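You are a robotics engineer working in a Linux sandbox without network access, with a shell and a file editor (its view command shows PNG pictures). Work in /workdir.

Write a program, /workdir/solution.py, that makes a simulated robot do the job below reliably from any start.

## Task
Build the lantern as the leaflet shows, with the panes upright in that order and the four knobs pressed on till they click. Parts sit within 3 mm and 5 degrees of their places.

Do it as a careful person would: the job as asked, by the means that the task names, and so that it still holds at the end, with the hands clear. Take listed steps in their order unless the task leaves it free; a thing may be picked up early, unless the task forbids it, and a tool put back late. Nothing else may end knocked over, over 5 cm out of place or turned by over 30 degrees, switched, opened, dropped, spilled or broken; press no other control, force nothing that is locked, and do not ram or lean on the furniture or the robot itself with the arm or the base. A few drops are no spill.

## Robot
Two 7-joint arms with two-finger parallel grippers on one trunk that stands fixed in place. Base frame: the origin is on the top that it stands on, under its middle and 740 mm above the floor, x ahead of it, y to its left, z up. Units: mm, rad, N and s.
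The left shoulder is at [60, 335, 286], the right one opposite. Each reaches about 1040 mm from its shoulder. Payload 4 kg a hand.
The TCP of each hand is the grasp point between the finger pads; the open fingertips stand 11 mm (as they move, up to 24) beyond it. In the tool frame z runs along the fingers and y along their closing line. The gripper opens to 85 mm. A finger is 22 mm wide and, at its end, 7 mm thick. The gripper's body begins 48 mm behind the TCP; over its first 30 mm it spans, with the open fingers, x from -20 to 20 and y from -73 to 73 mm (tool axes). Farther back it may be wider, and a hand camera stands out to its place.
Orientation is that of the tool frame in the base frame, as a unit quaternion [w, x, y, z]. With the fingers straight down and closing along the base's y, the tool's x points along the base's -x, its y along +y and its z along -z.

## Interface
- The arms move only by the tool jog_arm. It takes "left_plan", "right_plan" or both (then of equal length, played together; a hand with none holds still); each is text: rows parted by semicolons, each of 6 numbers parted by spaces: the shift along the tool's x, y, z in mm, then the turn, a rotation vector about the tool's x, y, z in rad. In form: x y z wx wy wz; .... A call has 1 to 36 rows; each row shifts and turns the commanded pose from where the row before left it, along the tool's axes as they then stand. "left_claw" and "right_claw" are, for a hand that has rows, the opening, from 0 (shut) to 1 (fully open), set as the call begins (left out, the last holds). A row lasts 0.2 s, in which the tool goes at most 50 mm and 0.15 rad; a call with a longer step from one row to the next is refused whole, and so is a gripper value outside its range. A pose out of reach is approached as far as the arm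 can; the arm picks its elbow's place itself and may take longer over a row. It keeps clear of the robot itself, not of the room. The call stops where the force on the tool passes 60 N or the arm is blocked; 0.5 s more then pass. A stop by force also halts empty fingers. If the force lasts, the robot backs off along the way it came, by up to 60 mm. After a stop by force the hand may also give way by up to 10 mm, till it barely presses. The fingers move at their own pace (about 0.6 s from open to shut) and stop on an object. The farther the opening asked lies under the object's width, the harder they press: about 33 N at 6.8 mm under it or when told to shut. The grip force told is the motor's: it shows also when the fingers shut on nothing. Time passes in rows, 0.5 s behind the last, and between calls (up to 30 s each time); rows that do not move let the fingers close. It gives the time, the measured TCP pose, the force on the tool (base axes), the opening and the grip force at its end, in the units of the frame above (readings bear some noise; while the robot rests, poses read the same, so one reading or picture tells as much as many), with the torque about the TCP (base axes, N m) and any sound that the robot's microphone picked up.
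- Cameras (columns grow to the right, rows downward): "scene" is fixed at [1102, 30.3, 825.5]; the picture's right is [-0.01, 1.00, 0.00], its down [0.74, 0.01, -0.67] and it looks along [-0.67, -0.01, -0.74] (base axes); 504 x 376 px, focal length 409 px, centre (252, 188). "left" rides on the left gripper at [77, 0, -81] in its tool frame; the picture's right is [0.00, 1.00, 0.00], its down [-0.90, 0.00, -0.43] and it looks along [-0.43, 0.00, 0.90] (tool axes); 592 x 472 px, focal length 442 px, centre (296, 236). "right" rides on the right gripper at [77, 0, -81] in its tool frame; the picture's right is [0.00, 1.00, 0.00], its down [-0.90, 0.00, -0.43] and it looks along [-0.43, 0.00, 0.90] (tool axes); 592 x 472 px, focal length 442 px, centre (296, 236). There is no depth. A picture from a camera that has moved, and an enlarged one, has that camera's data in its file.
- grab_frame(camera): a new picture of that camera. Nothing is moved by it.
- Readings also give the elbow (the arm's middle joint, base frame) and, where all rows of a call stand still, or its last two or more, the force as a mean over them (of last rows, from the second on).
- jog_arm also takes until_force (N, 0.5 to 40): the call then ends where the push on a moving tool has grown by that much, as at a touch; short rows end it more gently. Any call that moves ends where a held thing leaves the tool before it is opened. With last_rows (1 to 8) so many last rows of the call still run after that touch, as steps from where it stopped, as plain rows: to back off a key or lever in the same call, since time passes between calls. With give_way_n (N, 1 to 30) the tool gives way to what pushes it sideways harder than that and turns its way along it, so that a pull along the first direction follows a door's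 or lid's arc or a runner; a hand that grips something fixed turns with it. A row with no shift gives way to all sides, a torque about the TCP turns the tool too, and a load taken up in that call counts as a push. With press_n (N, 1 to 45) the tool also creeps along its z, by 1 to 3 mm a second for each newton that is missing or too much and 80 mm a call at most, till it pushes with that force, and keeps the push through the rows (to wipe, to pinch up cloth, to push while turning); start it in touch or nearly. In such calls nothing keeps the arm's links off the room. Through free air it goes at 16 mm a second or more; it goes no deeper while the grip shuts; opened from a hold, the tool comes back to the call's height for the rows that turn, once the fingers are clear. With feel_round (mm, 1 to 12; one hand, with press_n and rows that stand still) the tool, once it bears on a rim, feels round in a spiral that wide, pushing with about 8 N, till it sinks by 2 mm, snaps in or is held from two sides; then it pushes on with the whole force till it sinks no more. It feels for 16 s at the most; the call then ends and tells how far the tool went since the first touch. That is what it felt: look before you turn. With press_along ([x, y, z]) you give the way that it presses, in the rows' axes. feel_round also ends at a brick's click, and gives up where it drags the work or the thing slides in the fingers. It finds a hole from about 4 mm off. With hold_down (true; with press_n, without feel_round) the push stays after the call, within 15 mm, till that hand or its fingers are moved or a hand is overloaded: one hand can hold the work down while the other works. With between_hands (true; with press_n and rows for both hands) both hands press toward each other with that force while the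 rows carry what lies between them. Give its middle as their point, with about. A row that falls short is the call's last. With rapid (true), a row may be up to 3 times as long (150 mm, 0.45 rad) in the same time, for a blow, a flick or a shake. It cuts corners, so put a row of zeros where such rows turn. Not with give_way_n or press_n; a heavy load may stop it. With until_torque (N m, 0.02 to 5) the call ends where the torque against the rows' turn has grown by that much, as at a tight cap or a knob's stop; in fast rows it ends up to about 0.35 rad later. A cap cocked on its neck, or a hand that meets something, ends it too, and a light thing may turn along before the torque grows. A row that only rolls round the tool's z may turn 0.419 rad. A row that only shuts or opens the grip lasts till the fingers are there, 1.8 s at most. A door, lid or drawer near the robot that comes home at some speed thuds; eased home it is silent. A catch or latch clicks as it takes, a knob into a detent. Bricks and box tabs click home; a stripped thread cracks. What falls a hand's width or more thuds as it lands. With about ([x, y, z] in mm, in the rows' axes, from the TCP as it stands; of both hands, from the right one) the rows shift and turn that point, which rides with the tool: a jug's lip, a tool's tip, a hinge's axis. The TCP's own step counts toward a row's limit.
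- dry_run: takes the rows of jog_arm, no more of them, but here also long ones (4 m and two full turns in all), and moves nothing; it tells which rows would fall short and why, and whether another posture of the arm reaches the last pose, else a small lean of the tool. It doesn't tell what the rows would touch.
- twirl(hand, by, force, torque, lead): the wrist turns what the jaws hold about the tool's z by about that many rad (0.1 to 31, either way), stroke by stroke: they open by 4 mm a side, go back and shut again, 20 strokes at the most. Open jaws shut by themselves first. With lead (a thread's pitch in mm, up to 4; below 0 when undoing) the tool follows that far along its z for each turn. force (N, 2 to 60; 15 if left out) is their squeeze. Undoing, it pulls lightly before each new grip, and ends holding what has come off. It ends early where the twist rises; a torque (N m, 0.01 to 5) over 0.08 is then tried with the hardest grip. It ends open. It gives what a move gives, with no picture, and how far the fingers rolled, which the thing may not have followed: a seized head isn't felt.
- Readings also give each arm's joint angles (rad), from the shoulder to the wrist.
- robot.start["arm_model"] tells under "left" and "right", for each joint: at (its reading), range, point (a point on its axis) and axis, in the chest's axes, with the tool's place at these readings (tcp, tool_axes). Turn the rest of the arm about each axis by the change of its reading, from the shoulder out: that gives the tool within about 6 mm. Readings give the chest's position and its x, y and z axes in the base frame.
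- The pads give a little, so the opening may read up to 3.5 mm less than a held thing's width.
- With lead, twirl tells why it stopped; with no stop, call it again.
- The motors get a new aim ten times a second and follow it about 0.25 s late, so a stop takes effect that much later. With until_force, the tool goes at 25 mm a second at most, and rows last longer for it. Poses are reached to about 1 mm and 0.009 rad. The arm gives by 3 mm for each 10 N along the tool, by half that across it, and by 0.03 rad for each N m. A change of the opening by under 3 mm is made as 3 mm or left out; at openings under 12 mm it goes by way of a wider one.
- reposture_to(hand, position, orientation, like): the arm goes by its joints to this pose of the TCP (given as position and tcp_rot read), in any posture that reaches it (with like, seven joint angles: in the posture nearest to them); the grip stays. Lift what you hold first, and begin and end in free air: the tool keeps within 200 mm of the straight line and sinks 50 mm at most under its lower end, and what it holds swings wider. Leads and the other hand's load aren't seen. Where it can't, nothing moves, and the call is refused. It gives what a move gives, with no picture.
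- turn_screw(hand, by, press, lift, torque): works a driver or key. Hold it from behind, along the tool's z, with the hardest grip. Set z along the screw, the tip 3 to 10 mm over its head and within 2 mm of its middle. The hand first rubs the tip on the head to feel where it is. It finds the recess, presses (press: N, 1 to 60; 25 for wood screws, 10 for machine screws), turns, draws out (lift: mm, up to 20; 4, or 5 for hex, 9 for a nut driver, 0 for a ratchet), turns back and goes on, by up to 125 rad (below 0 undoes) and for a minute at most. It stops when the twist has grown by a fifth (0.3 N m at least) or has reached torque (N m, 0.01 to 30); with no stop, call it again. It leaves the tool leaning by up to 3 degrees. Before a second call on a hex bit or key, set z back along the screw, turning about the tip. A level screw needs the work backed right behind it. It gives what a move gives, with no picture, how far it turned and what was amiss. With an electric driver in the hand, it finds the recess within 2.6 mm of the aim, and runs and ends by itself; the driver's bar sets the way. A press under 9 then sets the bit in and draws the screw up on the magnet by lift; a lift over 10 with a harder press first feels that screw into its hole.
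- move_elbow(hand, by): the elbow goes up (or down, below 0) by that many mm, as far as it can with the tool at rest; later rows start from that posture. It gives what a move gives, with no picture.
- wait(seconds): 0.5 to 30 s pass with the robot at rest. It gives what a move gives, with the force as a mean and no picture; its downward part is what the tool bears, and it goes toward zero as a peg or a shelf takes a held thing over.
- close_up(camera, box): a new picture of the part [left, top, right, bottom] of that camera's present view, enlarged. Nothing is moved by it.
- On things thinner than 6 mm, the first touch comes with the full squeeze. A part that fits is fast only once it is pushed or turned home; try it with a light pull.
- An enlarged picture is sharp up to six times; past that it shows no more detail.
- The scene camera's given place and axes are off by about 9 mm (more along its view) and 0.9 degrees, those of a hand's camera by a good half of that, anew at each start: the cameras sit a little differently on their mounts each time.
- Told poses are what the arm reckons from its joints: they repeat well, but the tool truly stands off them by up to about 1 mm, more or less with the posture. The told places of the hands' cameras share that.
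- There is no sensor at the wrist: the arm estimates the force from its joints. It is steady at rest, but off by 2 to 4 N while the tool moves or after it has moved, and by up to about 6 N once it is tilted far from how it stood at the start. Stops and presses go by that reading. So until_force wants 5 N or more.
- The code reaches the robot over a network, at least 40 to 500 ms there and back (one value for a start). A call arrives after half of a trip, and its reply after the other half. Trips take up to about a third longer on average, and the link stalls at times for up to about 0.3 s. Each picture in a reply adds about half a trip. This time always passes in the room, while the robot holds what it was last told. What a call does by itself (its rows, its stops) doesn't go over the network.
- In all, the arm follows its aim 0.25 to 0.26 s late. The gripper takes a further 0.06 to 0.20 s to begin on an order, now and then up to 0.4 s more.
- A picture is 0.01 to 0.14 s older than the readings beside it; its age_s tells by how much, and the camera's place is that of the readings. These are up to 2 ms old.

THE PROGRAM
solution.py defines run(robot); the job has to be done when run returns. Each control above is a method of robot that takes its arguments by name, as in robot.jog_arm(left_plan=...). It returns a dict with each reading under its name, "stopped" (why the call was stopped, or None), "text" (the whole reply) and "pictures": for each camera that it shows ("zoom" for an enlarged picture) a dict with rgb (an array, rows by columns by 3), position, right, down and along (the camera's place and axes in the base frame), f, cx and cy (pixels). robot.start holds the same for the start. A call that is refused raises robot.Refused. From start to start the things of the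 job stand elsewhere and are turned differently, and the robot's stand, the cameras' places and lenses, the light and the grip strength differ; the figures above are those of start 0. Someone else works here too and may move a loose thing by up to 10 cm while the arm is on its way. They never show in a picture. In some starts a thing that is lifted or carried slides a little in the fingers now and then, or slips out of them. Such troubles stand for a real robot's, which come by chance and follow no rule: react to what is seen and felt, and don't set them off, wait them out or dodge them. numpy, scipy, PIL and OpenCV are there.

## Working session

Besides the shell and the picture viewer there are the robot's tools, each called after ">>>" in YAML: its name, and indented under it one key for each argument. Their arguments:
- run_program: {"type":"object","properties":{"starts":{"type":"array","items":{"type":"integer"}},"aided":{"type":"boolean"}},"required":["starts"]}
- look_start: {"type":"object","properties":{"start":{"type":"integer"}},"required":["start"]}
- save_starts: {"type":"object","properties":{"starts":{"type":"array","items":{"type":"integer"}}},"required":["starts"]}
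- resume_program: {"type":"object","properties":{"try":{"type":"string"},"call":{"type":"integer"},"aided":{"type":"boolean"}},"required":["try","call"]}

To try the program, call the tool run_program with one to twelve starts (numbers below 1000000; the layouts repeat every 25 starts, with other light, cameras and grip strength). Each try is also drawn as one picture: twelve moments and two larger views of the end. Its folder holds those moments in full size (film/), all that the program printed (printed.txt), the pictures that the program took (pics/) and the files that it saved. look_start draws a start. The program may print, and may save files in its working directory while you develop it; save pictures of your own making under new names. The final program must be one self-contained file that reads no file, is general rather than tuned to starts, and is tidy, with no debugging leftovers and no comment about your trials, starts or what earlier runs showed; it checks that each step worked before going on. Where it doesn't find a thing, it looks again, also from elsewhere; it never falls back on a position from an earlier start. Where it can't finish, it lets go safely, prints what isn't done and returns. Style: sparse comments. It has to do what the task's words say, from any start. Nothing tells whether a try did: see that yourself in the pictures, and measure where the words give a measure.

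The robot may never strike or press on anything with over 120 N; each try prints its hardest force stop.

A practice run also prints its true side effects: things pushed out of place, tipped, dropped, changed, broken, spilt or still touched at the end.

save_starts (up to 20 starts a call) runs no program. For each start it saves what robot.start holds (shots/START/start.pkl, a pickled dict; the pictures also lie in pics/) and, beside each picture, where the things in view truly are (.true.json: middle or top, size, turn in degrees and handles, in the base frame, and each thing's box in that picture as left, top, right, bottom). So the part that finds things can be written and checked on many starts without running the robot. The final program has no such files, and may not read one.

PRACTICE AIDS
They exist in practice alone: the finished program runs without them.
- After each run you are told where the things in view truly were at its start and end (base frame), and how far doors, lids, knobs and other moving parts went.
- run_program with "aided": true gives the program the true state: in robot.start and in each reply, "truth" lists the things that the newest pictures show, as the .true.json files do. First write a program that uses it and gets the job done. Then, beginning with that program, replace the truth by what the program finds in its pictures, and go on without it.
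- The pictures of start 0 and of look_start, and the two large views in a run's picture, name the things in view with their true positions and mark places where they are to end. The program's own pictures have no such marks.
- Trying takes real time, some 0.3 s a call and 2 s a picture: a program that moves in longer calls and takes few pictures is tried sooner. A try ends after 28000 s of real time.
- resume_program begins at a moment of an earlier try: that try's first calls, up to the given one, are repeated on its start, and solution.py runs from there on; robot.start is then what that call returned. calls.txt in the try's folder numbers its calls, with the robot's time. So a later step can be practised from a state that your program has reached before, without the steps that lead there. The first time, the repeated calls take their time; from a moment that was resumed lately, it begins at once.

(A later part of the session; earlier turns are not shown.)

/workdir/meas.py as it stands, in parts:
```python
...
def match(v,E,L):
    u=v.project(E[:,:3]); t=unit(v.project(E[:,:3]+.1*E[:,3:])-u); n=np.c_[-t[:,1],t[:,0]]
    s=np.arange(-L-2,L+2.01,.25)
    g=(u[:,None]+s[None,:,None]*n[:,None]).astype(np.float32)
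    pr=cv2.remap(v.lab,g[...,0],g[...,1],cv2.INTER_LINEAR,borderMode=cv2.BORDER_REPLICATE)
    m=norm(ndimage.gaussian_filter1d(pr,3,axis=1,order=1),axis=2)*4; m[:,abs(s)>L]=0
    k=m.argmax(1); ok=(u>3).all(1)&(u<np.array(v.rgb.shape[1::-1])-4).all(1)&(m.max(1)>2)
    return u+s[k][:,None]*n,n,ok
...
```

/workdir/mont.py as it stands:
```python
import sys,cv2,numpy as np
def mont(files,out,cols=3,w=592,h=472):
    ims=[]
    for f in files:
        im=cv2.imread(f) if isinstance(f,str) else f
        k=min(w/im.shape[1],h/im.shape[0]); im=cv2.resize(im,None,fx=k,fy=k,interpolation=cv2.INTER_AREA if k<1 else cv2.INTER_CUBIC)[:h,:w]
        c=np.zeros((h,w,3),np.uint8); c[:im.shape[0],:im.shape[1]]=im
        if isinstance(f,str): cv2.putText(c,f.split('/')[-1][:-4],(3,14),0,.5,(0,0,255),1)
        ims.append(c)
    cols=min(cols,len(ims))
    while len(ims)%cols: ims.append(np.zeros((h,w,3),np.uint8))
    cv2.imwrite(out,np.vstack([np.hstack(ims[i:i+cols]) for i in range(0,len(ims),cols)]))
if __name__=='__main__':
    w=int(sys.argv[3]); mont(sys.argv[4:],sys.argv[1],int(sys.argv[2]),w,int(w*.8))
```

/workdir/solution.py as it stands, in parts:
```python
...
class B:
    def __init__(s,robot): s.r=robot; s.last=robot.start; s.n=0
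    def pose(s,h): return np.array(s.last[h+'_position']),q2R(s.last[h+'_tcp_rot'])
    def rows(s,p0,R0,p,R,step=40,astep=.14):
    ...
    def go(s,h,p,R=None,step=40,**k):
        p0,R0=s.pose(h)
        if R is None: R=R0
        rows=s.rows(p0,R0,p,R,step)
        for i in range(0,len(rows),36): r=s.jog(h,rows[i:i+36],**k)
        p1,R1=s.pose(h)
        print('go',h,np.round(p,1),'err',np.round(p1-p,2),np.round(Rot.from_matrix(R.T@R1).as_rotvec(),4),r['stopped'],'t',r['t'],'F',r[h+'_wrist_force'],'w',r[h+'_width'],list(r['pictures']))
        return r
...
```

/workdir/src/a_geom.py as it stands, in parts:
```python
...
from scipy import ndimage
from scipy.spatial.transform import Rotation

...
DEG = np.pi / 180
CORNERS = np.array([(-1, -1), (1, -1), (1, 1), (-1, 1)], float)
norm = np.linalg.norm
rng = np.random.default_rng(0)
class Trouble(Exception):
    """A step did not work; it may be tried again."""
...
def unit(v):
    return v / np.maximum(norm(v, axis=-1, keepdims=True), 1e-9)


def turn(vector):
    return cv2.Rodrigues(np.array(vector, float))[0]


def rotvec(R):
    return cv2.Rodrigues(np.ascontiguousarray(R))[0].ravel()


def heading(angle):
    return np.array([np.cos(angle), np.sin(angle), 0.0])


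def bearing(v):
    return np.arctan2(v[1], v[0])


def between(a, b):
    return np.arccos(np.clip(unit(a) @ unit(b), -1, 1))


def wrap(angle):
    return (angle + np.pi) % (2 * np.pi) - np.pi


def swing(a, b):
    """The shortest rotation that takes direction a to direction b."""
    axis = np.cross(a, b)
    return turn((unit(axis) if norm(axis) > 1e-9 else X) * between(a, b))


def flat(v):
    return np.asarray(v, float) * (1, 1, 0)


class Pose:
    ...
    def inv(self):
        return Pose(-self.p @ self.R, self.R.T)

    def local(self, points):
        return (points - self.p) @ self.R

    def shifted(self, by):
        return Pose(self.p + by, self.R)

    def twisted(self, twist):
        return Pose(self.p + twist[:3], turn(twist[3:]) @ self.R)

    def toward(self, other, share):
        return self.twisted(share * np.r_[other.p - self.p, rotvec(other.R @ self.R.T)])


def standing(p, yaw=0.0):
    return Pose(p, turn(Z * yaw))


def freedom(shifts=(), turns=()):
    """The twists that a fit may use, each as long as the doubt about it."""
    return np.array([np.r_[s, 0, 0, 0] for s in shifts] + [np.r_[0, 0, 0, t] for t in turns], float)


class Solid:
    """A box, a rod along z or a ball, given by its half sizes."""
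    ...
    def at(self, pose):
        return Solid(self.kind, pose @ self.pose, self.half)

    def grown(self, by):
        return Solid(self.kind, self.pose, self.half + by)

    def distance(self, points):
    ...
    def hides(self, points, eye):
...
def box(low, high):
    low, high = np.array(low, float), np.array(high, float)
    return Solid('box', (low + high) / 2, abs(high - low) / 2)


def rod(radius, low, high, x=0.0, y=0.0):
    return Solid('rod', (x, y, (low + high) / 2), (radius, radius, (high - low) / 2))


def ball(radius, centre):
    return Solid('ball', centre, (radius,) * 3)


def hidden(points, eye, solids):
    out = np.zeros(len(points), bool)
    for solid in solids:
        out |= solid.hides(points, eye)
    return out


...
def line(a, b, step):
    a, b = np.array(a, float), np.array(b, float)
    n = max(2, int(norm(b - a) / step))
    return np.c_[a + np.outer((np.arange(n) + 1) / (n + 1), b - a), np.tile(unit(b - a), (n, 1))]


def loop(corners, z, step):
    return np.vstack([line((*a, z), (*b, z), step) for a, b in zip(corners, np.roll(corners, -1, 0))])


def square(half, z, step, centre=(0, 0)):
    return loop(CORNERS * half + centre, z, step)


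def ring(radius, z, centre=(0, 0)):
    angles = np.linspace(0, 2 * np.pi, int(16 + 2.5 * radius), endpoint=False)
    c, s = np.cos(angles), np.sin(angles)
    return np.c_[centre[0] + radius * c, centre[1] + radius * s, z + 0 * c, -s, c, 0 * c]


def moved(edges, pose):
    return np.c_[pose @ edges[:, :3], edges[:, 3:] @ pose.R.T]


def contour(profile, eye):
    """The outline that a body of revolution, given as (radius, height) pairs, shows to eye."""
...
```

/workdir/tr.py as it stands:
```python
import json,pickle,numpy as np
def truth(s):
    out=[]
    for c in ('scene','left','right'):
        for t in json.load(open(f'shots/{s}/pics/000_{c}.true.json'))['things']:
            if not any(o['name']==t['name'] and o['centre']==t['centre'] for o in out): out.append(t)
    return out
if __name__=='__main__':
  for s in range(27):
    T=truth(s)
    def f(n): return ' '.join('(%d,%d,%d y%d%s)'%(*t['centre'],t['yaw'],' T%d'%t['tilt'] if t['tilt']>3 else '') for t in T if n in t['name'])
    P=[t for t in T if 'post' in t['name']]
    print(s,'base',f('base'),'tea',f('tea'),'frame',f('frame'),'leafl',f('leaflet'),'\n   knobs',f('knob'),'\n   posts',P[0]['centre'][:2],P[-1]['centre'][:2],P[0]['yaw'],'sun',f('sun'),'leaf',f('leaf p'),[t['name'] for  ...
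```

View /workdir/v/a.png

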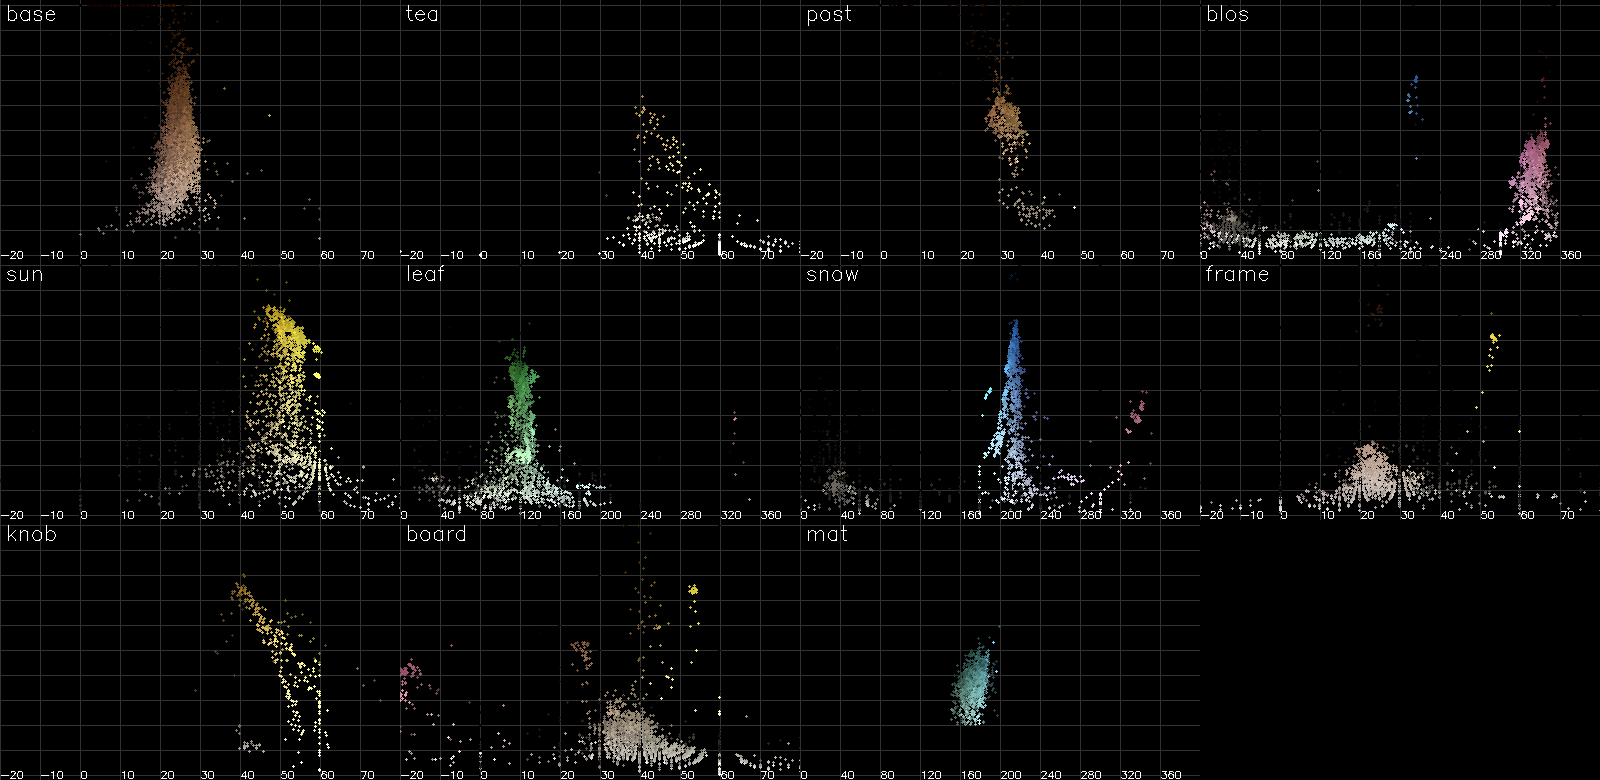

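```bash
cd /workdir; python3 -c "
from tr import *
print([t for t in truth(2) if 'board' in t['name']])"
cat > src/b_shapes.py <<'E'


# ---------------------------------------------------------------- the kit

class Shape:
    """What a thing is made of: solids, sharp edges and turned surfaces."""

    def __init__(self, name, colour, solids, edges=(), lathes=(), halo=7.0):
        self.name, self.colour, self.solids, self.lathes = name, colour, solids, lathes
        self.edges = np.vstack([np.zeros((0, 6)), *edges])
        cube = np.array(list(itertools.product((-1, 1), repeat=3)))
        self.corners = np.vstack([s.pose @ (cube * s.half) for s in solids])
        low, high = self.corners.min(0), self.corners.max(0)
        self.centre, self.radius = (low + high) / 2, norm(high - low) / 2
        cloud = rng.uniform(low - halo, high + halo, (20000, 3))
        gap = np.min([s.distance(cloud) for s in solids], axis=0)
        self.inside, self.around = cloud[gap < 0][:150], cloud[(gap > 0.7 * halo) & (gap < halo)][:150]

    def outline(self, eye):
        return np.vstack([self.edges] + [contour(profile, eye) for profile in self.lathes])


class Thing:
    def __init__(self, shape, pose):
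        self.shape, self.pose = shape, pose

    centre = property(lambda self: self.pose @ self.shape.centre)
    solids = property(lambda self: [s.at(self.pose) for s in self.shape.solids])
    lean = property(lambda self: between(self.pose.z, Z))


def solids_of(things):
    return [s for thing in things for s in thing.solids]


def prism(corners, low, high, step, long_step):
    sides = [line((*c, low), (*c, high), long_step) for c in corners]
    return [loop(corners, low, step), loop(corners, high, step)] + sides


PITCH, DECK, TENON, BODY, PIN, FRAME_THICK, RECESS = 42.0, 20.0, 12.0, 100.0, 118.0, 10.0, 5.0

BASE = Shape('base', 'brown', [box((-56, -56, 0), (56, 56, DECK - 0.6))],
             [square(55.7, DECK, 6), square(56, 0, 12), ring(19.4, DECK - 0.5)]
             + [square(5.4, DECK - 0.6, 1.5, c * PITCH) for c in CORNERS])

SECTION = np.array([(-8, -8), (8, -8), (8, -2.15), (4, -2.15), (4, 2.15), (8, 2.15), (8, 8),
                    (2.15, 8), (2.15, 4), (-2.15, 4), (-2.15, 8), (-8, 8)]).clip(-7.92, 7.92)
POST = Shape('post', 'tan',
             [box((-7.92, -7.92, 0), (x, y, BODY)) for x, y in ((7.92, -2.15), (4, 4), (-2.15, 7.92))]
             + [box((2.15, 2.15, 0), (7.92, 7.92, BODY)), box((-5, -5, -TENON), (5, 5, 0)), rod(3.5, BODY, PIN - 1.2)],
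             [loop(SECTION, 0, 1.5), loop(SECTION, BODY, 1), square(5, -TENON, 1), ring(2.3, PIN)]
             + [line((*c, 0), (*c, BODY), 5) for c in SECTION if abs(c).max() > 7],
             [[(3.5, BODY), (3.5, PIN - 1.2), (2.3, PIN)]])

FRAME = Shape('frame', 'brown',
              [box((-56, 32, 0), (56, 56, FRAME_THICK)).at(standing((0, 0, 0), k * 90 * DEG)) for k in range(4)],
              [square(half, z, step) for half in (56, 32) for z, step in ((0, 8), (FRAME_THICK, 4))]
              + [ring(4.1, FRAME_THICK, c * PITCH) for c in CORNERS])

TEALIGHT = Shape('tealight', 'white', [rod(18.5, 0, 16), rod(2, 16, 33)], [ring(18.5, 0), ring(18.5, 16)],
                 [[(18.5, 0), (18.5, 16)], [(2.5, 19), (4.2, 23), (3.3, 29), (0.3, 35)]])

KNOB = Shape('knob', 'gold', [rod(8.5, 0, 9.5), ball(9.3, (0, 0, 12.7))], [ring(8.5, 0), ring(8.5, 9.5)],
             [[(8.5, 0), (8.5, 9.5)], [(7.5, 10), (10, 13), (7.7, 19), (0.1, 22)]], halo=4)

PANES = [Shape(name + ' pane', colour, [box((-37.5, -1.5, 0), (37.5, 1.5, 99))],
               prism(CORNERS * (37.5, 1.5), 0, 99, 4, 4)
               + [line((x, -1.2, z), (x, 1.2, z), 0.4) for x in (-37.5, 37.5) for z in (0, 99)])
         for name, colour in (('blossom', 'pink'), ('sun', 'yellow'), ('leaf', 'green'), ('snowflake', 'blue'))]

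RACK_HOLES = np.array([(x, 75.0, 16.0) for x in (-78, -26, 26, 78)])
POST_BOARD = Shape('post board', 'grey', [box((-110, -110, 0), (110, 110, 16))],
                   [square(110, 16, 6), square(110, 0, 12)], halo=12)

RACK_SLOTS = np.array([(-75.0, y, 9.0) for y in (-87, -29, 29, 87)])
PANE_BOARD = Shape('pane board', 'grey',
                   [box((-120, -120, 0), (120, 120, 9))] + [box(p - (30, 8, 0), p + (30, 8, 16)) for p in RACK_SLOTS],
                   [square(120, 9, 6), square(120, 0, 12)], halo=12)

SHEET = Pose((0, -96, 0), turn(X * 63 * DEG))
LEAFLET = Shape('leaflet', 'white', [box((-210, 0, -2), (210, 297, 0)).at(SHEET)],
                [moved(loop(CORNERS * (210, 148.5) + (0, 148.5), 0, 10), SHEET)], halo=20)

# Where the parts belong, in the base's frame.
QUARTERS = [standing((0, 0, 0), k * 90 * DEG) for k in range(4)]
POST_SEATS = [q @ Pose((-PITCH, -PITCH, DECK)) for q in QUARTERS]
PANE_SEATS = [q @ Pose((0, -PITCH, DECK)) for q in QUARTERS]
KNOB_SEATS = [seat.shifted(Z * (BODY + FRAME_THICK)) for seat in POST_SEATS]
FRAME_SEAT = Pose(Z * (DECK + BODY))
TEALIGHT_SEAT = Pose(Z * (DECK - RECESS))
E
cat > src/c_vision.py <<'E'


# ---------------------------------------------------------------- seeing

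# Hue (degrees) and saturation: no, full, full and no membership; then the least brightness.
COLOURS = {
    'brown': ((-5, 10, 28, 33), (0.06, 0.14, 1, 2), 0.0),
    'tan': ((22, 27, 40, 46), (0.24, 0.34, 1, 2), 0.1),
    'gold': ((33, 39, 62, 80), (0.3, 0.45, 1, 2), 0.12),
    'grey': ((24, 31, 70, 110), (-1, 0, 0.26, 0.34), 0.25),
    'white': ((-190, -180, 180, 190), (-1, 0, 0.13, 0.22), 0.72),
    'mat': ((140, 155, 190, 200), (0.12, 0.2, 1, 2), 0.12),
    'pink': ((295, 310, 348, 358), (0.1, 0.2, 1, 2), 0.2),
    'yellow': ((40, 45, 62, 70), (0.3, 0.45, 1, 2), 0.25),
    'green': ((85, 100, 138, 150), (0.15, 0.25, 1, 2), 0.18),
    'blue': ((192, 200, 225, 240), (0.25, 0.4, 1, 2), 0.25),
}


class Camera:
    def __init__(self, name):
        self.name = name
        self.mount = Pose()  # where it truly sits, relative to its told place


class View:
    def __init__(self, picture, camera):
        self.rgb, self.camera, self.f = np.asarray(picture['rgb']), camera, picture['f']
        u, _, vt = np.linalg.svd(np.c_[picture['right'], picture['down'], picture['along']])
        self.told = Pose(picture['position'], u @ vt)
        self.middle = np.array([picture['cx'], picture['cy']]) - 0.5
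        self.size = np.array(self.rgb.shape[1::-1])
        self.blockers = []
        self.maps = {}

    pose = property(lambda self: self.told @ self.camera.mount)

    def project(self, points):
        q = self.pose.local(points)
        return self.middle + self.f * q[..., :2] / np.maximum(q[..., 2:], 1.0)

    def rays(self, pixels):
        return np.c_[(pixels - self.middle) / self.f, np.ones(len(pixels))] @ self.pose.R.T

    def shows(self, points, border=2):
        pixels = self.project(points)
        return ((pixels > border) & (pixels < self.size - 1 - border)).all(-1)

    def layer(self, name):
        """The picture in Lab or HSV, the part that the hand leaves open, or the membership of a colour."""
        if name in self.maps:
            return self.maps[name]
        if name == 'lab':
            out = cv2.cvtColor(self.rgb.astype(np.float32) / 255, cv2.COLOR_RGB2Lab) * np.float32([1, 1.3, 1.3])
        elif name == 'hsv':
            out = cv2.cvtColor(cv2.GaussianBlur(self.rgb.astype(np.float32) / 255, (0, 0), 0.8), cv2.COLOR_RGB2HSV)
        elif name == 'open':
            rows, columns = np.mgrid[2:self.size[1]:4, 2:self.size[0]:4]
            far = self.pose.p + 3000 * self.rays(np.c_[columns.ravel(), rows.ravel()])
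            free = ndimage.minimum_filter(~hidden(far, self.pose.p, self.blockers).reshape(rows.shape), 3)
            out = cv2.resize(free.astype(np.float32), tuple(map(int, self.size)), interpolation=cv2.INTER_NEAREST)
        else:
            hues, saturations, dark = COLOURS[name]
            h, s, v = cv2.split(self.layer('hsv'))
            h = (h - np.mean(hues) + 180) % 360 - 180 + np.mean(hues)
            out = (np.interp(h, hues, (0, 1, 1, 0)) * np.interp(s, saturations, (0, 1, 1, 0))
                   * np.interp(v, (dark - 0.08, dark + 0.08), (0, 1))).astype(np.float32) * self.layer('open')
        self.maps[name] = out
        return out

    def sample(self, points, *names):
        pixels = np.rint(self.project(points)).astype(int)
        shown = ((pixels >= 0) & (pixels < self.size)).all(-1)
        pixels[~shown] = 0
        return [self.layer(name)[pixels[..., 1], pixels[..., 0]] * shown for name in names]

    def probe(self, edges, reach):
        """Looks across each edge for steps in colour: their offsets (mm), their strengths and the way across."""
        pose = self.pose
        points = edges[:, :3]
        across = unit(np.cross(edges[:, 3:], points - pose.p))
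        pixels = self.project(points)
        along = unit(self.project(points + 0.1 * edges[:, 3:]) - pixels)
        normal = along[:, ::-1] * (1, -1)
        scale = ((self.project(points + 0.1 * across) - pixels) * normal).sum(1) / 0.1
        span = np.ceil(min(reach * np.median(abs(scale)), 70)) + 4
        steps = np.arange(-span, span + 0.1, 0.5)
        strip = 0
        for side in (-1, 0, 1):
            grid = ((pixels + side * along)[:, None] + steps[:, None] * normal[:, None]).astype(np.float32)
            strip = strip + cv2.remap(self.layer('lab'), grid, None, cv2.INTER_LINEAR, borderMode=cv2.BORDER_REPLICATE)
        slope = norm(ndimage.gaussian_filter1d(strip / 3, 1.8, axis=1, order=1), axis=2) * 2
        before, here, after = slope[:, :-2], slope[:, 1:-1], slope[:, 2:]
        peaks = here * ((here >= before) & (here > after))
        best = np.argsort(-peaks, axis=1)[:, :5]
        fine = steps[1:-1] + 0.25 * (after - before) / np.maximum(2 * here - before - after, 1e-6)
        height = np.take_along_axis(peaks, best, 1)
        nearby = np.take_along_axis(ndimage.maximum_filter1d(here, 21, axis=1), best, 1)
        strength = height ** 2 / (height ** 2 + 1.5 ** 2) * height / (nearby + 1e-6)
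        offsets = np.take_along_axis(fine, best, 1).clip(-span, span) / scale[:, None]
        return offsets, strength, across, 1 / abs(scale)


def visible(things, view, others=()):
    eye = view.pose.p
    edges = np.vstack([moved(t.shape.outline(t.pose.local(eye)), t.pose) for t in things])
    edges = edges[view.shows(edges[:, :3]) & (norm(np.cross(edges[:, 3:], unit(edges[:, :3] - eye)), axis=1) > 0.1)]
    for solid in solids_of(things) + list(others) + view.blockers:
        edges = edges[~solid.hides(edges[:, :3], eye)]
    return edges


def agree(slopes, offsets, strengths, pixel, reach, tries):
    """The small move (in units of doubt) that lays most model edges on picture edges, and the share that it lays there."""
    def support(moves, width):
        miss = (offsets - (moves @ slopes.T)[..., None]) / np.hypot(width, 0.7 * pixel)[:, None]
        return strengths * np.exp(-0.5 * miss.astype(np.float32) ** 2)

    def merit(moves, width):
        return support(moves, width).max(2).mean(1) - 0.004 * (moves ** 2).sum(1)

    count = slopes.shape[1]
    moves = np.vstack([np.zeros(count), rng.normal(0, 0.8, (tries, count))])
    moves = moves[np.r_[0, np.argsort(-merit(moves, reach / 7))[:min(tries, 8)]]]
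    for width in np.geomspace(max(reach / 4, 0.25), 0.15, 8):
        weights = support(moves, width)
        wanted = offsets[np.arange(len(offsets)), weights.argmax(2)]
        weights = weights.max(2) / (width ** 2 + 0.5 * pixel ** 2) / 8
        normal = np.einsum('mn,ni,nj->mij', weights, slopes, slopes) + np.eye(count)
        moves = np.linalg.solve(normal, ((weights * wanted) @ slopes)[..., None])[..., 0]
    best = moves[merit(moves, 0.2).argmax()]
    return best, float(support(best[None], 0.3).max(2).mean())


def fit(things, views, twists, reach, others=(), pivot=None):
    """Moves the things as one until their edges lie on those in the views. Gives the share of edges that match."""
    share = 0.0
    for part, tries in ((1, 300), (0.4, 0)):
        centre = things[0].centre if pivot is None else pivot
        rows = []
        for view in views:
            edges = visible(things, view, others)
            if len(edges):
                edges = edges[np.linspace(0, len(edges) - 1, min(len(edges), 1200 // len(views))).astype(int)]
                offsets, strengths, across, pixel = view.probe(edges, reach * part)
                rows.append((np.c_[across, np.cross(edges[:, :3] - centre, across)] @ twists.T, offsets, strengths, pixel))
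        if sum(len(row[0]) for row in rows) < 12:
            return 0.0
        move, share = agree(*map(np.concatenate, zip(*rows)), reach * part, tries)
        change = Pose(centre).twisted(move @ twists) @ Pose(-centre)
        for thing in things:
            thing.pose = change @ thing.pose
    return share


def level(shift, yaw, lift=0.3):
    return freedom([X * shift, Y * shift, Z * lift], [Z * yaw * DEG])


def loose(shift, angle):
    return freedom(np.eye(3) * shift, np.eye(3) * angle * DEG)


def coverage(points, colour, views):
    """How much of each set of points has the colour, over the views that show it."""
    hits = seen = 0
    for view in views:
        member, shown = view.sample(points, colour, 'open')
        hits, seen = hits + member.sum(-1), seen + shown.sum(-1)
    return hits / np.maximum(seen, 0.7 * points.shape[-2] * min(len(views), 2))


def likeness(shape, places, turns, views, count=150):
    inside, around = (coverage(places[:, None] + points[:count] @ turns.transpose(0, 2, 1), shape.colour, views)
                      for points in (shape.inside, shape.around))
    return inside - around


def propose(shape, views, rests, allowed, keep, seeds=3000, tumble=0.0):
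    """Poses in which the shape, resting in one of the given ways, fills a patch of its colour; the likeliest first."""
    def spun(turns, angles):
        return Rotation.from_rotvec(angles).as_matrix() @ turns

    places, turns = [np.zeros((0, 3))], [np.zeros((0, 3, 3))]
    for view in views:
        pixels = np.argwhere(view.layer(shape.colour) > 0.5)[:, ::-1]
        if len(pixels):
            n = 8 * seeds
            rays = view.rays(rng.choice(pixels, n))
            which = rng.integers(len(rests), size=n)
            R = spun(np.array([r.R for r in rests])[which], np.outer(rng.uniform(-np.pi, np.pi, n), Z))
            arms = np.einsum('nij,nj->ni', R, rng.choice(shape.inside, n))
            drop = np.array([r.p[2] for r in rests])[which] + arms[:, 2] - view.pose.p[2]
            p = view.pose.p + rays * (drop / np.minimum(rays[:, 2], -0.05))[:, None] - arms
            good = np.flatnonzero(allowed(p + R @ shape.centre))[:seeds]
            places.append(p[good])
            turns.append(R[good])
    places, turns = np.concatenate(places), np.concatenate(turns)
    scores = likeness(shape, places, turns, views, 24)
    found = []
    while len(found) < keep and len(scores) and scores.max() > 0.08:
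        p, R = places[scores.argmax()], turns[scores.argmax()]
        scores[norm(places + turns @ shape.centre - p - R @ shape.centre, axis=1) < max(0.35 * shape.radius, 12)] = 0
        for size in np.geomspace(0.2, 0.02, 7):
            noise = rng.normal(0, size, (60, 6)) * rng.uniform(0.2, 1, (60, 1)) * (1, 1, tumble / 8, tumble, tumble, 1.5 + tumble)
            noise[0] = 0
            Rs = spun(R, noise[:, 3:])
            ps = p + (R - Rs) @ shape.centre + noise[:, :3] * shape.radius * 0.6
            marks = likeness(shape, ps, Rs, views)
            p, R = ps[marks.argmax()], Rs[marks.argmax()]
        found.append((marks.max(), Pose(p, R)))
    return [Thing(shape, pose) for _, pose in sorted(found, key=lambda item: -item[0])]


def filled(thing, views, others=()):
    """The share of the thing's unhidden body that has its colour."""
    hits = seen = 0
    for view in views:
        points = thing.pose @ thing.shape.inside
        member, shown = view.sample(points[~hidden(points, view.pose.p, others)], thing.shape.colour, 'open')
        hits, seen = hits + member.sum(), seen + shown.sum()
    return hits / max(seen, 20)


def calibrate(camera, things, views, others=()):
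    """Finds the camera's mount from views of things that stood still. Gives the mismatch (mm) of each view."""
    first = things[0].pose
    seen = []
    for view in views:
        copies = [Thing(t.shape, t.pose) for t in things]
        fit(copies, [view], level(6, 2, 3), 14, others)
        share = fit(copies, [view], loose(1.5, 0.5), 2.5, others)
        edges = visible(copies, view, others)[:, :3]
        if share > 0.4:
            seen.append((view, copies[0].pose.local(edges), view.project(edges)))
    if len(seen) < 4:
        return None

    def misses(x):
        camera.mount = Pose().twisted(x[:6])
        pose = first.twisted(np.r_[x[6:8], -first.p[2], 0, 0, x[8]])
        return pose, [(v.project(pose @ p) - pixels).ravel() * norm(v.pose.p - pose.p) / v.f / len(p) ** 0.5
                      for v, p, pixels in seen]

    doubt = np.r_[[5] * 3, [0.01] * 3, 50, 50, 1]
    x = least_squares(lambda x: np.concatenate(misses(x)[1] + [0.1 * x / doubt]), np.zeros(9), x_scale=doubt).x
    pose, left = misses(x)
    for thing in things:
        thing.pose = pose @ first.inv() @ thing.pose
    return np.array([norm(miss) for miss in left])
E
sed -i 's/^from scipy.spatial.transform import Rotation/from scipy.optimize import least_squares\nfrom scipy.spatial.transform import Rotation/' src/a_geom.py
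cat > src/d_arm.py <<'E'


# ---------------------------------------------------------------- the arms

HAND_DOWN = np.diag([1.0, -1.0, -1.0])
LENS = Pose((77, 0, -81.25), turn((-0.349, -0.349, 1.5426)))
FULL_OPEN = 85.0


def fingertip(width):
    """How far the fingertips stand beyond the TCP at this opening."""
    return min(24.0, np.sqrt(57 ** 2 - (width / 2 - 5) ** 2) - 32)


def linkage(width):
    """The joints of one finger as (y, z): inner and outer pivot, elbow, outer and inner end."""
    link = np.array([width / 2 - 5, np.sqrt(57 ** 2 - (width / 2 - 5) ** 2)])
    inner, outer = np.array([12.7, -77]), np.array([30.6, -83.5])
    return inner, outer, outer + 31.8 * heading(bearing(link) - 56 * DEG)[:2], outer + link + (0, 0.1), inner + link


def finger_points(width):
    tip = fingertip(width)
    pads = [(x, y, tip - z) for x in np.linspace(-11, 11, 7) for y in (0, 3.5, 7) for z in (0, 4, 9, 16, 24, 34)]
    backs = [(x, 14, tip - z) for x in (-7, 0, 7) for z in (10, 17, 25, 34)]
    side = np.array(pads + backs) + (0, width / 2, 0)
    return np.vstack([side, side * (1, -1, 1)])


def hand_balls(width):
    """The hand behind its fingertips, as rows of a centre and a radius."""
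    inner, outer, elbow, knuckle, root = linkage(width)
    heel = np.array([width / 2 + 8, fingertip(width) - 40])
    links = ((inner, root, 12), (outer, elbow, 6), (elbow, knuckle, 6), (knuckle, heel, 6))
    side = [(s * x, *p, 8) for a, b, x in links for p in np.linspace(a, b, 6) for s in (-1, 1)]
    side += [(0, 16, -80, 22), (0, 6, -110, 38), (-46, 8, -108, 18), (-46, 8, -128, 18), (54, 32, -155, 17), (54, 11, -155, 17)]
    middle = [(82, 0, -93, 22), (55, 0, -110, 13)] + [(0, 0, z, 49) for z in range(-150, -320, -32)]
    return np.vstack([side, np.array(side) * (1, -1, 1, 1), middle])


def finger_solids(width):
    tip, half = fingertip(width), width / 2
    parts = (((-12, half - 0.7, tip - 39), (12, half + 8, tip + 1)), ((-9, half, tip - 45), (9, half + 17, tip)),
             ((-21, half - 1, -80), (21, half + 38, tip - 35)))
    return [box(np.multiply(a, (1, s, 1)), np.multiply(b, (1, s, 1))) for a, b in parts for s in (-1, 1)]


def dots(points, radius=0.0):
    return np.c_[points, np.full(len(points), radius)]


def gaps(points, solids, within=80.0):
    """How far each point is from the table and the solids; exact up to within."""
    out = points[:, 2].copy()
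    low, high = points.min(0), points.max(0)
    for solid in solids:
        if norm(solid.pose.p - solid.pose.p.clip(low, high)) < norm(solid.half) + within:
            out = np.minimum(out, solid.distance(points))
    return out


def clearance(balls, poses, solids):
    points = np.vstack([pose @ balls[:, :3] for pose in poses])
    return (gaps(points, solids).reshape(len(poses), -1) - balls[:, 3]).min(1)


class Chain:
    """One arm's kinematics."""

    def __init__(self, model, chest):
        self.zero, self.limits = np.array(model['at']), np.array(model['range']).T
        self.points = chest @ model['point']
        self.axes = unit(np.array(model['axis']) @ chest.R.T)
        self.tool = chest @ Pose(model['tcp'], np.array(model['tool_axes']).T)
        self.sense = np.sign(self.axes[0, 2])
        self.foot = flat(self.points[0])
        self.shoulder = self.foot + Z * self.points[1, 2]

    def forward(self, q):
        R, p = np.eye(3), np.zeros(3)
        points, axes = np.empty((7, 3)), np.empty((7, 3))
        for k, angle in enumerate(q - self.zero):
            points[k], axes[k] = R @ self.points[k] + p, R @ self.axes[k]
            R = turn(axes[k] * angle) @ R
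            p = points[k] - R @ self.points[k]
        return Pose(p, R) @ self.tool, points, axes

    def solve(self, q, goal):
        """The nearest joint angles that reach the goal, or None."""
        low, high = self.limits[0] + 0.03, self.limits[1] - 0.03
        for _ in range(25):
            tool, points, axes = self.forward(q)
            miss = np.r_[(goal.p - tool.p) / 300, rotvec(goal.R @ tool.R.T)]
            if norm(miss) < 0.002:
                return q
            slopes = np.r_[np.cross(axes, tool.p - points).T / 300, axes.T]
            for _ in range(2):
                step = slopes.T @ np.linalg.solve(slopes @ slopes.T + 1e-4 * np.eye(6), miss)
                slopes = slopes * ~(((q <= low) & (step < 0)) | ((q >= high) & (step > 0)))
            q = np.clip(q + step * min(1, 0.3 / max(abs(step).max(), 1e-9)), low, high)
        return None

    def polar(self, pose):
        """Distance and bearing from the arm's foot, height, the tool's lean (two parts) and its spin."""
        out = pose.p - self.foot
        R = turn(-Z * bearing(out)) @ pose.R
        lean = swing(-Z, R[:, 2])
        return np.r_[norm(out[:2]), bearing(out), out[2], rotvec(lean)[:2], bearing(lean.T @ R[:, 0])]

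    def from_polar(self, c):
        R = turn(Z * c[1]) @ turn((c[3], c[4], 0)) @ turn(Z * c[5]) @ HAND_DOWN
        return Pose(self.foot + c[0] * heading(c[1]) + Z * c[2], R)

    def stretch(self, pose):
        return norm(pose.p - 310 * pose.z - self.shoulder)

    def posture(self, pose):
        """Joint angles with the elbow up that reach the pose with some room to spare, or None."""
        wrist = pose.p - 310 * pose.z - self.shoulder
        d, upper, lower = norm(wrist), 421, 314
        if not 250 < d < 725:
            return None
        elbow = np.arccos((d * d - upper ** 2 - lower ** 2) / (2 * upper * lower))
        shoulder = between(wrist, Z) - np.arcsin(lower * np.sin(elbow) / d)
        spin = wrap(bearing(swing(pose.z, -Z) @ pose.x) - bearing(wrist))
        bend = np.pi - shoulder - elbow - np.arcsin(pose.z @ heading(bearing(wrist)))
        seed = np.array([self.sense * bearing(wrist), shoulder, 0, elbow, 0, bend, self.sense * spin])
        q = self.solve(seed.clip(*self.limits), pose)
        return q if q is not None and abs(q - seed).max() < 1.3 else None

    def balls(self, q):
        points = self.forward(q)[1]
        return dots(np.vstack([np.linspace(points[2], points[3], 5), np.linspace(points[3], points[5], 7)]), 52)


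class Arm:
    def __init__(self, robot, name):
        start = robot.start
        self.robot, self.name, self.camera = robot, name, Camera(name)
        self.chain = Chain(start['arm_model'][name], Pose(start['chest position'], np.array(start['chest axes']).T))
        self.lens = View(start['pictures'][name], self.camera)
        self.offsets = [(self.lens.told @ LENS.inv()).p - start[name + '_position']]
        self.load = self.grip = None  # the thing held, and its pose in the tool's frame
        self.calibrated = self.parked = False
        self.read(start)
        self.aim = self.tool

    def read(self, reply):
        """Takes over a reply's readings, with the tool's place in the same terms as its camera's."""
        w, x, y, z = reply[self.name + '_tcp_rot']
        self.reply = reply
        self.told = np.array(reply[self.name + '_position'])
        self.place(Pose(self.told + np.median(self.offsets[-9:], axis=0), Rotation.from_quat([x, y, z, w]).as_matrix()))
        self.width = reply[self.name + '_width']
        self.force = np.array(reply.get(self.name + '_mean force', reply[self.name + '_wrist_force']))
        self.joints = np.array(reply[self.name + '_joint angles'])

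    def place(self, tool):
        self.tool = tool
        if self.load:
            self.load.pose = tool @ self.grip

    def plan_text(self, poses):
        steps = [a.inv() @ b for a, b in zip([self.aim] + poses, poses)]
        return '; '.join(' '.join(f'{v:.6f}' for v in np.r_[s.p, Rotation.from_matrix(s.R).as_rotvec()]) for s in steps)

    def jog(self, poses, width=None, **options):
        """Sends the tool through the poses, one a row. Gives why it was stopped, or None."""
        if width is not None:
            options[self.name + '_claw'] = float(np.clip(width / FULL_OPEN, 0, 1))
        for k in range(0, len(poses), 36):
            part = poses[k:k + 36]
            self.read(self.robot.jog_arm(**{self.name + '_plan': self.plan_text(part)}, **options))
            stopped = self.reply['stopped']
            self.aim = self.tool if stopped or 'press_n' in options else part[-1]
            if stopped:
                return stopped
        return None

    def way(self, goal, step, start=None):
        start = start or self.aim
        count = int(max(norm(goal.p - start.p) / step, norm(rotvec(goal.R @ start.R.T)) / min(0.14, step / 100))) + 1
        return [start.toward(goal, (k + 1) / count) for k in range(count)]

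    def glide(self, goal, step=15.0, rest=1, **options):
        return self.jog(self.way(goal, step) + [goal] * rest, **options)

    def set_width(self, width):
        self.jog([self.aim] * 2, width)

    def allows(self, poses):
        poses = [poses[k] for k in np.unique(np.linspace(len(poses) - 1, 0, min(len(poses), 36)).astype(int))]
        try:
            return 'fall short' not in self.robot.dry_run(**{self.name + '_plan': self.plan_text(poses)})['text']
        except self.robot.Refused:
            return False

    def bulk(self, width=None):
        width = self.width if width is None else width
        parts = [hand_balls(width), dots(finger_points(width)[::5], 3)]
        if self.load:
            parts.append(dots(self.grip @ np.vstack([self.load.shape.corners, self.load.shape.inside[:60]]), 1))
        return np.vstack(parts)

    def routes(self, goal):
        """Ways to the goal that swing round the arm's foot, low ones first."""
        a, b = self.chain.polar(self.aim), self.chain.polar(goal)
        wound = self.chain.sense * self.joints[6]
        a[5] = wound + wrap(a[5] - wound)
        spins = sorted((s for s in b[5] + np.array([0, -2, 2]) * np.pi if abs(s) < 3.9), key=lambda s: abs(s - a[5]) + 2 * abs(s))
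        for height in (None, 0, 30, 60, 100, 150, 210, 280):
            for spin, steep in itertools.product(spins, (0,) if height is None else (0, 0.2)):
                end = np.r_[b[:5], spin]
                stops = [a, end]
                if height is not None:
                    stops[1:1] = [a + steep * (end - a), end - steep * (end - a)]
                    stops[1][2] = stops[2][2] = max(a[2], b[2]) + height
                path = []
                for c, d in zip(stops, stops[1:]):
                    change = d - c
                    length = norm(change[:3] * (1, max(c[0], d[0]), 1))
                    angle = np.hypot(change[1] + change[5], norm(change[3:5]))
                    for s in np.linspace(c, d, int(max(length / 32, angle / 0.13)) + 2)[1:]:
                        path += self.way(self.chain.from_polar(s), 45, path[-1] if path else None)
                yield path

    def follows(self, path, solids):
        q = self.joints
        for pose in path:
            q = self.chain.solve(q, pose)
            if q is None or clearance(self.chain.balls(q), [Pose()], solids)[0] < 10:
                return False
        return True

    def travel(self, goal, solids, width=None, margin=18.0):
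        """Goes to the goal by a way that keeps clear of the solids."""
        self.parked = False
        bulk = self.bulk() if width is None else np.vstack([self.bulk(), self.bulk(width)])
        ends = clearance(bulk, [self.aim, goal], solids)
        refusals = 0
        for path in self.routes(goal):
            dense = [a.toward(b, s) for a, b in zip([self.aim] + path, path) for s in (0.5, 1)]
            away = np.array([[norm(pose.p - end.p) for end in (self.aim, goal)] for pose in dense])
            needed = np.minimum(margin, (ends - 1.5 + 0.12 * np.maximum(away - 30, 0)).min(1))
            if refusals < 4 and (clearance(bulk, dense, solids) > needed).all() and self.follows(path, solids):
                if self.allows(path):
                    eased = [dense[0]] + path[:-1] + [dense[-2], goal, goal]
                    stopped = self.jog(eased, width)
                    if stopped or norm(self.tool.p - goal.p) > 4 or norm(rotvec(goal.R.T @ self.tool.R)) > 0.04:
                        self.aim = self.tool
                        raise Trouble(f'the {self.name} arm did not arrive ({stopped})')
                    return True
                refusals += 1
        return False

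    def reposture(self, goal):
        x, y, z, w = Rotation.from_matrix(goal.R).as_quat()
        self.read(self.robot.reposture_to(hand=self.name, position=goal.p.tolist(), orientation=[w, x, y, z],
                                          like=self.chain.posture(goal).tolist()))
        self.aim = self.tool

    def sight(self, tool):
        """The view that the camera would have with the tool there; it holds no fresh picture."""
        self.lens.told = tool @ LENS
        return self.lens

    def look(self, points=None, border=12.0):
        """A picture, enlarged to the points and a border (mm) round them if any are given."""
        zoom = 1.0
        if points is not None:
            sight = self.sight(self.tool)
            pixels = sight.project(points)
            pad = border * sight.f / norm(points.mean(0) - sight.pose.p)
            low, high = (pixels.min(0) - pad).clip(0, sight.size), (pixels.max(0) + pad).clip(0, sight.size)
            zoom = min(5.0, *(sight.size / np.maximum(high - low, 1)))
        if zoom > 1.15:
            half = sight.size / zoom / 2
            middle = np.clip((low + high) / 2, half, sight.size - half)
            reply = self.robot.close_up(camera=self.name, box=[int(v) for v in np.r_[middle - half, middle + half]])
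            view = View(reply['pictures']['zoom'], self.camera)
        else:
            view = View(self.robot.grab_frame(camera=self.name)['pictures'][self.name], self.camera)
        self.place(view.told @ LENS.inv())
        self.offsets.append(self.tool.p - self.told)
        view.blockers = [s.at(self.tool).grown(0 if self.calibrated else 6) for s in finger_solids(self.width)]
        return view
E
cat > build.py <<'E'
import sys,glob
src=''.join(open(f).read() for f in sorted(glob.glob('src/*.py')))
for f in sys.argv[1:]: src+='\n\n'+open(f).read()
open('solution.py','w').write(src)
E
cat > core.py <<'E'
import glob,pickle,sys
for _f in sorted(glob.glob('/workdir/src/*.py')): exec(compile(open(_f).read(),_f,'exec'))
np.set_printoptions(suppress=True,linewidth=200,precision=2)
from mont import mont
def load_view(f,cams):
    d=pickle.load(open(f,'rb')); cam=cams.setdefault(d['cam'],Camera(d['cam']))
    d['pic']['rgb']=cv2.imdecode(d['png'],1)
    v=View(d['pic'],cam); v.blockers=[Solid(k,Pose(p,R),h) for k,p,R,h in d['blockers']]; v.info=d; v.mount=Pose(*d['mount']); return v
def load_run(n):
    run=glob.glob('/workdir/runs/%03d_*'%n)[0]; cams={}
    V=[load_view(f,cams) for f in sorted(glob.glob(run+'/view*.pkl'))]
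    for v in V: v.camera.mount=v.mount
    return V
def draw(v,things,others=(),k=1,im=None,col=(0,0,255)):
    if im is None: im=cv2.resize(v.rgb[:,:,::-1],None,fx=k,fy=k,interpolation=cv2.INTER_CUBIC)
    if things:
        for u in v.project(visible(things,v,others)[:,:3]): cv2.circle(im,tuple(np.round(((u+.5)*k-.5)*16).astype(int)),12,col,-1,cv2.LINE_AA,4)
    return im
def desc(t): return '%s c%s yaw%.1f lean%.1f'%(t.shape.name,t.centre.round(1),bearing(t.pose.x)/DEG,t.lean/DEG)
E
cat > dev_log.py <<'E'
import pickle, time
np.set_printoptions(suppress=True, linewidth=200, precision=2)
_views = []
_LOG = open('log.txt', 'w')
_state = {'truth': None, 'calls': 0, 't': 0}
def note(*a):
    print('[c%d t%.0f v%d]' % (_state['calls'], _state['t'], len(_views) - 1), *a, file=_LOG, flush=True)
def _keep(view, extra=None):
    P = view.told
    pic = dict(position=P.p, right=P.x, down=P.y, along=P.z, f=view.f, cx=view.middle[0] + .5, cy=view.middle[1] + .5)
    pickle.dump(dict(pic=pic, png=cv2.imencode('.png', view.rgb)[1], cam=view.camera.name, mount=(view.camera.mount.p, view.camera.mount.R), truth=_state['truth'], extra=extra,
                     blockers=[(s.kind, s.pose.p, s.pose.R, s.half) for s in view.blockers]), open('view%03d.pkl' % len(_views), 'wb'))
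    view.number = len(_views)
    _views.append(0)
_look = Arm.look
def look(self, *a, **k):
    v = _look(self, *a, **k); _keep(v, dict(width=self.width, grip=self.load and (self.grip.p, self.grip.R))); return v
Arm.look = look
class Spy:
    def __init__(s, robot): s.r = robot; s.start = robot.start; s.Refused = robot.Refused
    def __getattr__(s, n):
        def call(**k):
            _state['calls'] += 1
            r = getattr(s.r, n)(**k)
            _state['t'] = r.get('t', _state['t'])
            if r.get('truth'): _state['truth'] = r['truth']
            odd = [l for l in r['text'].split('\n') if not l.startswith(('t:', 'left_', 'right_', 'chest', 'left joints', 'right joints', 'taken', 'every row')) and 'of its own' not in l]
            if odd or r['stopped']: note('   ', n, r['stopped'], [o[:230] for o in odd if str(r['stopped']) not in o])
            return r
        return call
E
cat > dev_data.py <<'E'
def run(robot):
    robot = Spy(robot)
    L, R = Arm(robot, 'left'), Arm(robot, 'right')
    for a in (L, R):
        c = a.chain.polar(a.tool); c[0] = min(c[0], 520); c[2] = 400
        a.glide(a.aim.shifted(Z * 30), 30, 0); a.glide(a.chain.from_polar(c), 40, 0)
    L.reposture(L.chain.from_polar([330, .5, 420, 0, 0, 0])); note(L.joints)
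    R.reposture(R.chain.from_polar([450, -.1, 400, 0, 0, 0])); note(R.joints)
    sc = Camera('scene')
    _keep(View(robot.grab_frame(camera='scene')['pictures']['scene'], sc))
    T = {t['name']: t for t in _state['truth']}
    roof = [box((150, -450, 0), (1000, 500, 270))]
    for r, az, lean in [(560, 0, 0), (560, 30, 0), (560, 60, 0), (700, 45, 35), (700, 25, 35), (700, 5, 35)]:
        g = R.chain.from_polar([r, az * DEG, 340, 0, -lean * DEG, 0])
        note(R.travel(g, roof), R.joints, R.chain.posture(g)); R.look()
        T.update({t['name']: t for t in _state['truth']})
    b = np.array(T['lantern base']['centre']); az = bearing(b - R.chain.foot)
    roof = [box((150, -450, 0), (1000, 500, 100))]
    for spin, z in [(0, 260), (-130, 160), (-45, 160), (45, 160), (130, 160)]:
        g = Pose(flat(b) + Z * z, turn(Z * (az + spin * DEG)) @ HAND_DOWN)
        note(R.travel(g, roof), R.joints, R.chain.posture(g)); R.look()
E
python3 build.py dev_log.py dev_data.py; python3 -c "
from core import *
d=pickle.load(open('shots/2/start.pkl','rb'))
class Rb: start=d
for n in ('left','right'):
    a=Arm(Rb,n); print(a.chain.forward(a.joints)[0].p,a.tool.p,a.chain.polar(a.tool))
    for c in ([330,.5,420,0,0,0],[700,.3,340,0,-35*DEG,0],[76,0,25,0,40*DEG,0],[76,0,25,0,45*DEG,3.1],[200,0,25,.4,0,1]):
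        g=a.chain.from_polar(c); print(g.z,a.chain.posture(g))
"
```

```text
[{'name': 'lantern post board', 'centre': [250.0, -210.0, 8.0], 'size': [220.0, 240.0, 16.0], 'yaw': 0.0, 'tilt': 0, 'foot_top_z': [0.0, 16.0], 'box': [123, 142, 238, 214]}]
[543.43   8.09 333.91] [543.64   7.71 333.79] [581.08  -0.59 333.79   0.     0.    -2.55]
[ 0.  0. -1.] [-0.5   0.04  0.    1.46 -0.    1.64  0.  ]
[ 0.55  0.17 -0.82] [-0.3   0.53 -0.    1.22 -0.    0.78  0.  ]
[-0.64  0.   -0.77] [-0.    0.81  0.    2.43  0.    0.6   0.  ]
[-0.71  0.   -0.71] [ 0.04  0.87  0.06  2.36 -0.06  0.7  -3.02]
[ 0.    0.39 -0.92] None
[ 415.83 -351.02  319.61] [ 416.12 -351.07  319.56] [356.55  -0.06 319.56  -0.    -0.    -3.08]
[ 0.  0. -1.] [0.5  0.04 0.   1.46 0.   1.65 0.  ]
[ 0.55  0.17 -0.82] [ 0.3   0.53 -0.    1.22 -0.    0.78  0.  ]
[-0.64  0.   -0.77] [-0.    0.81  0.    2.43  0.    0.6   0.  ]
[-0.71  0.   -0.71] [-0.05  0.87 -0.06  2.35  0.07  0.7   3.02]
[ 0.    0.39 -0.92] None
```

```bash
cd /workdir; python3 - <<'E'
s=open('src/b_shapes.py').read()
s=s.replace("""[box((-110, -110, 0), (110, 110, 16))],
                   [square(110, 16, 6), square(110, 0, 12)], halo=12)""","""[box((-110, -120, 0), (110, 120, 16))],
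                   [loop(CORNERS * (110, 120), z, step) for z, step in ((0, 12), (16, 6))], halo=12)""")
open('src/b_shapes.py','w').write(s)
E
python3 build.py dev_log.py dev_data.py
```

```text
(no output)
```

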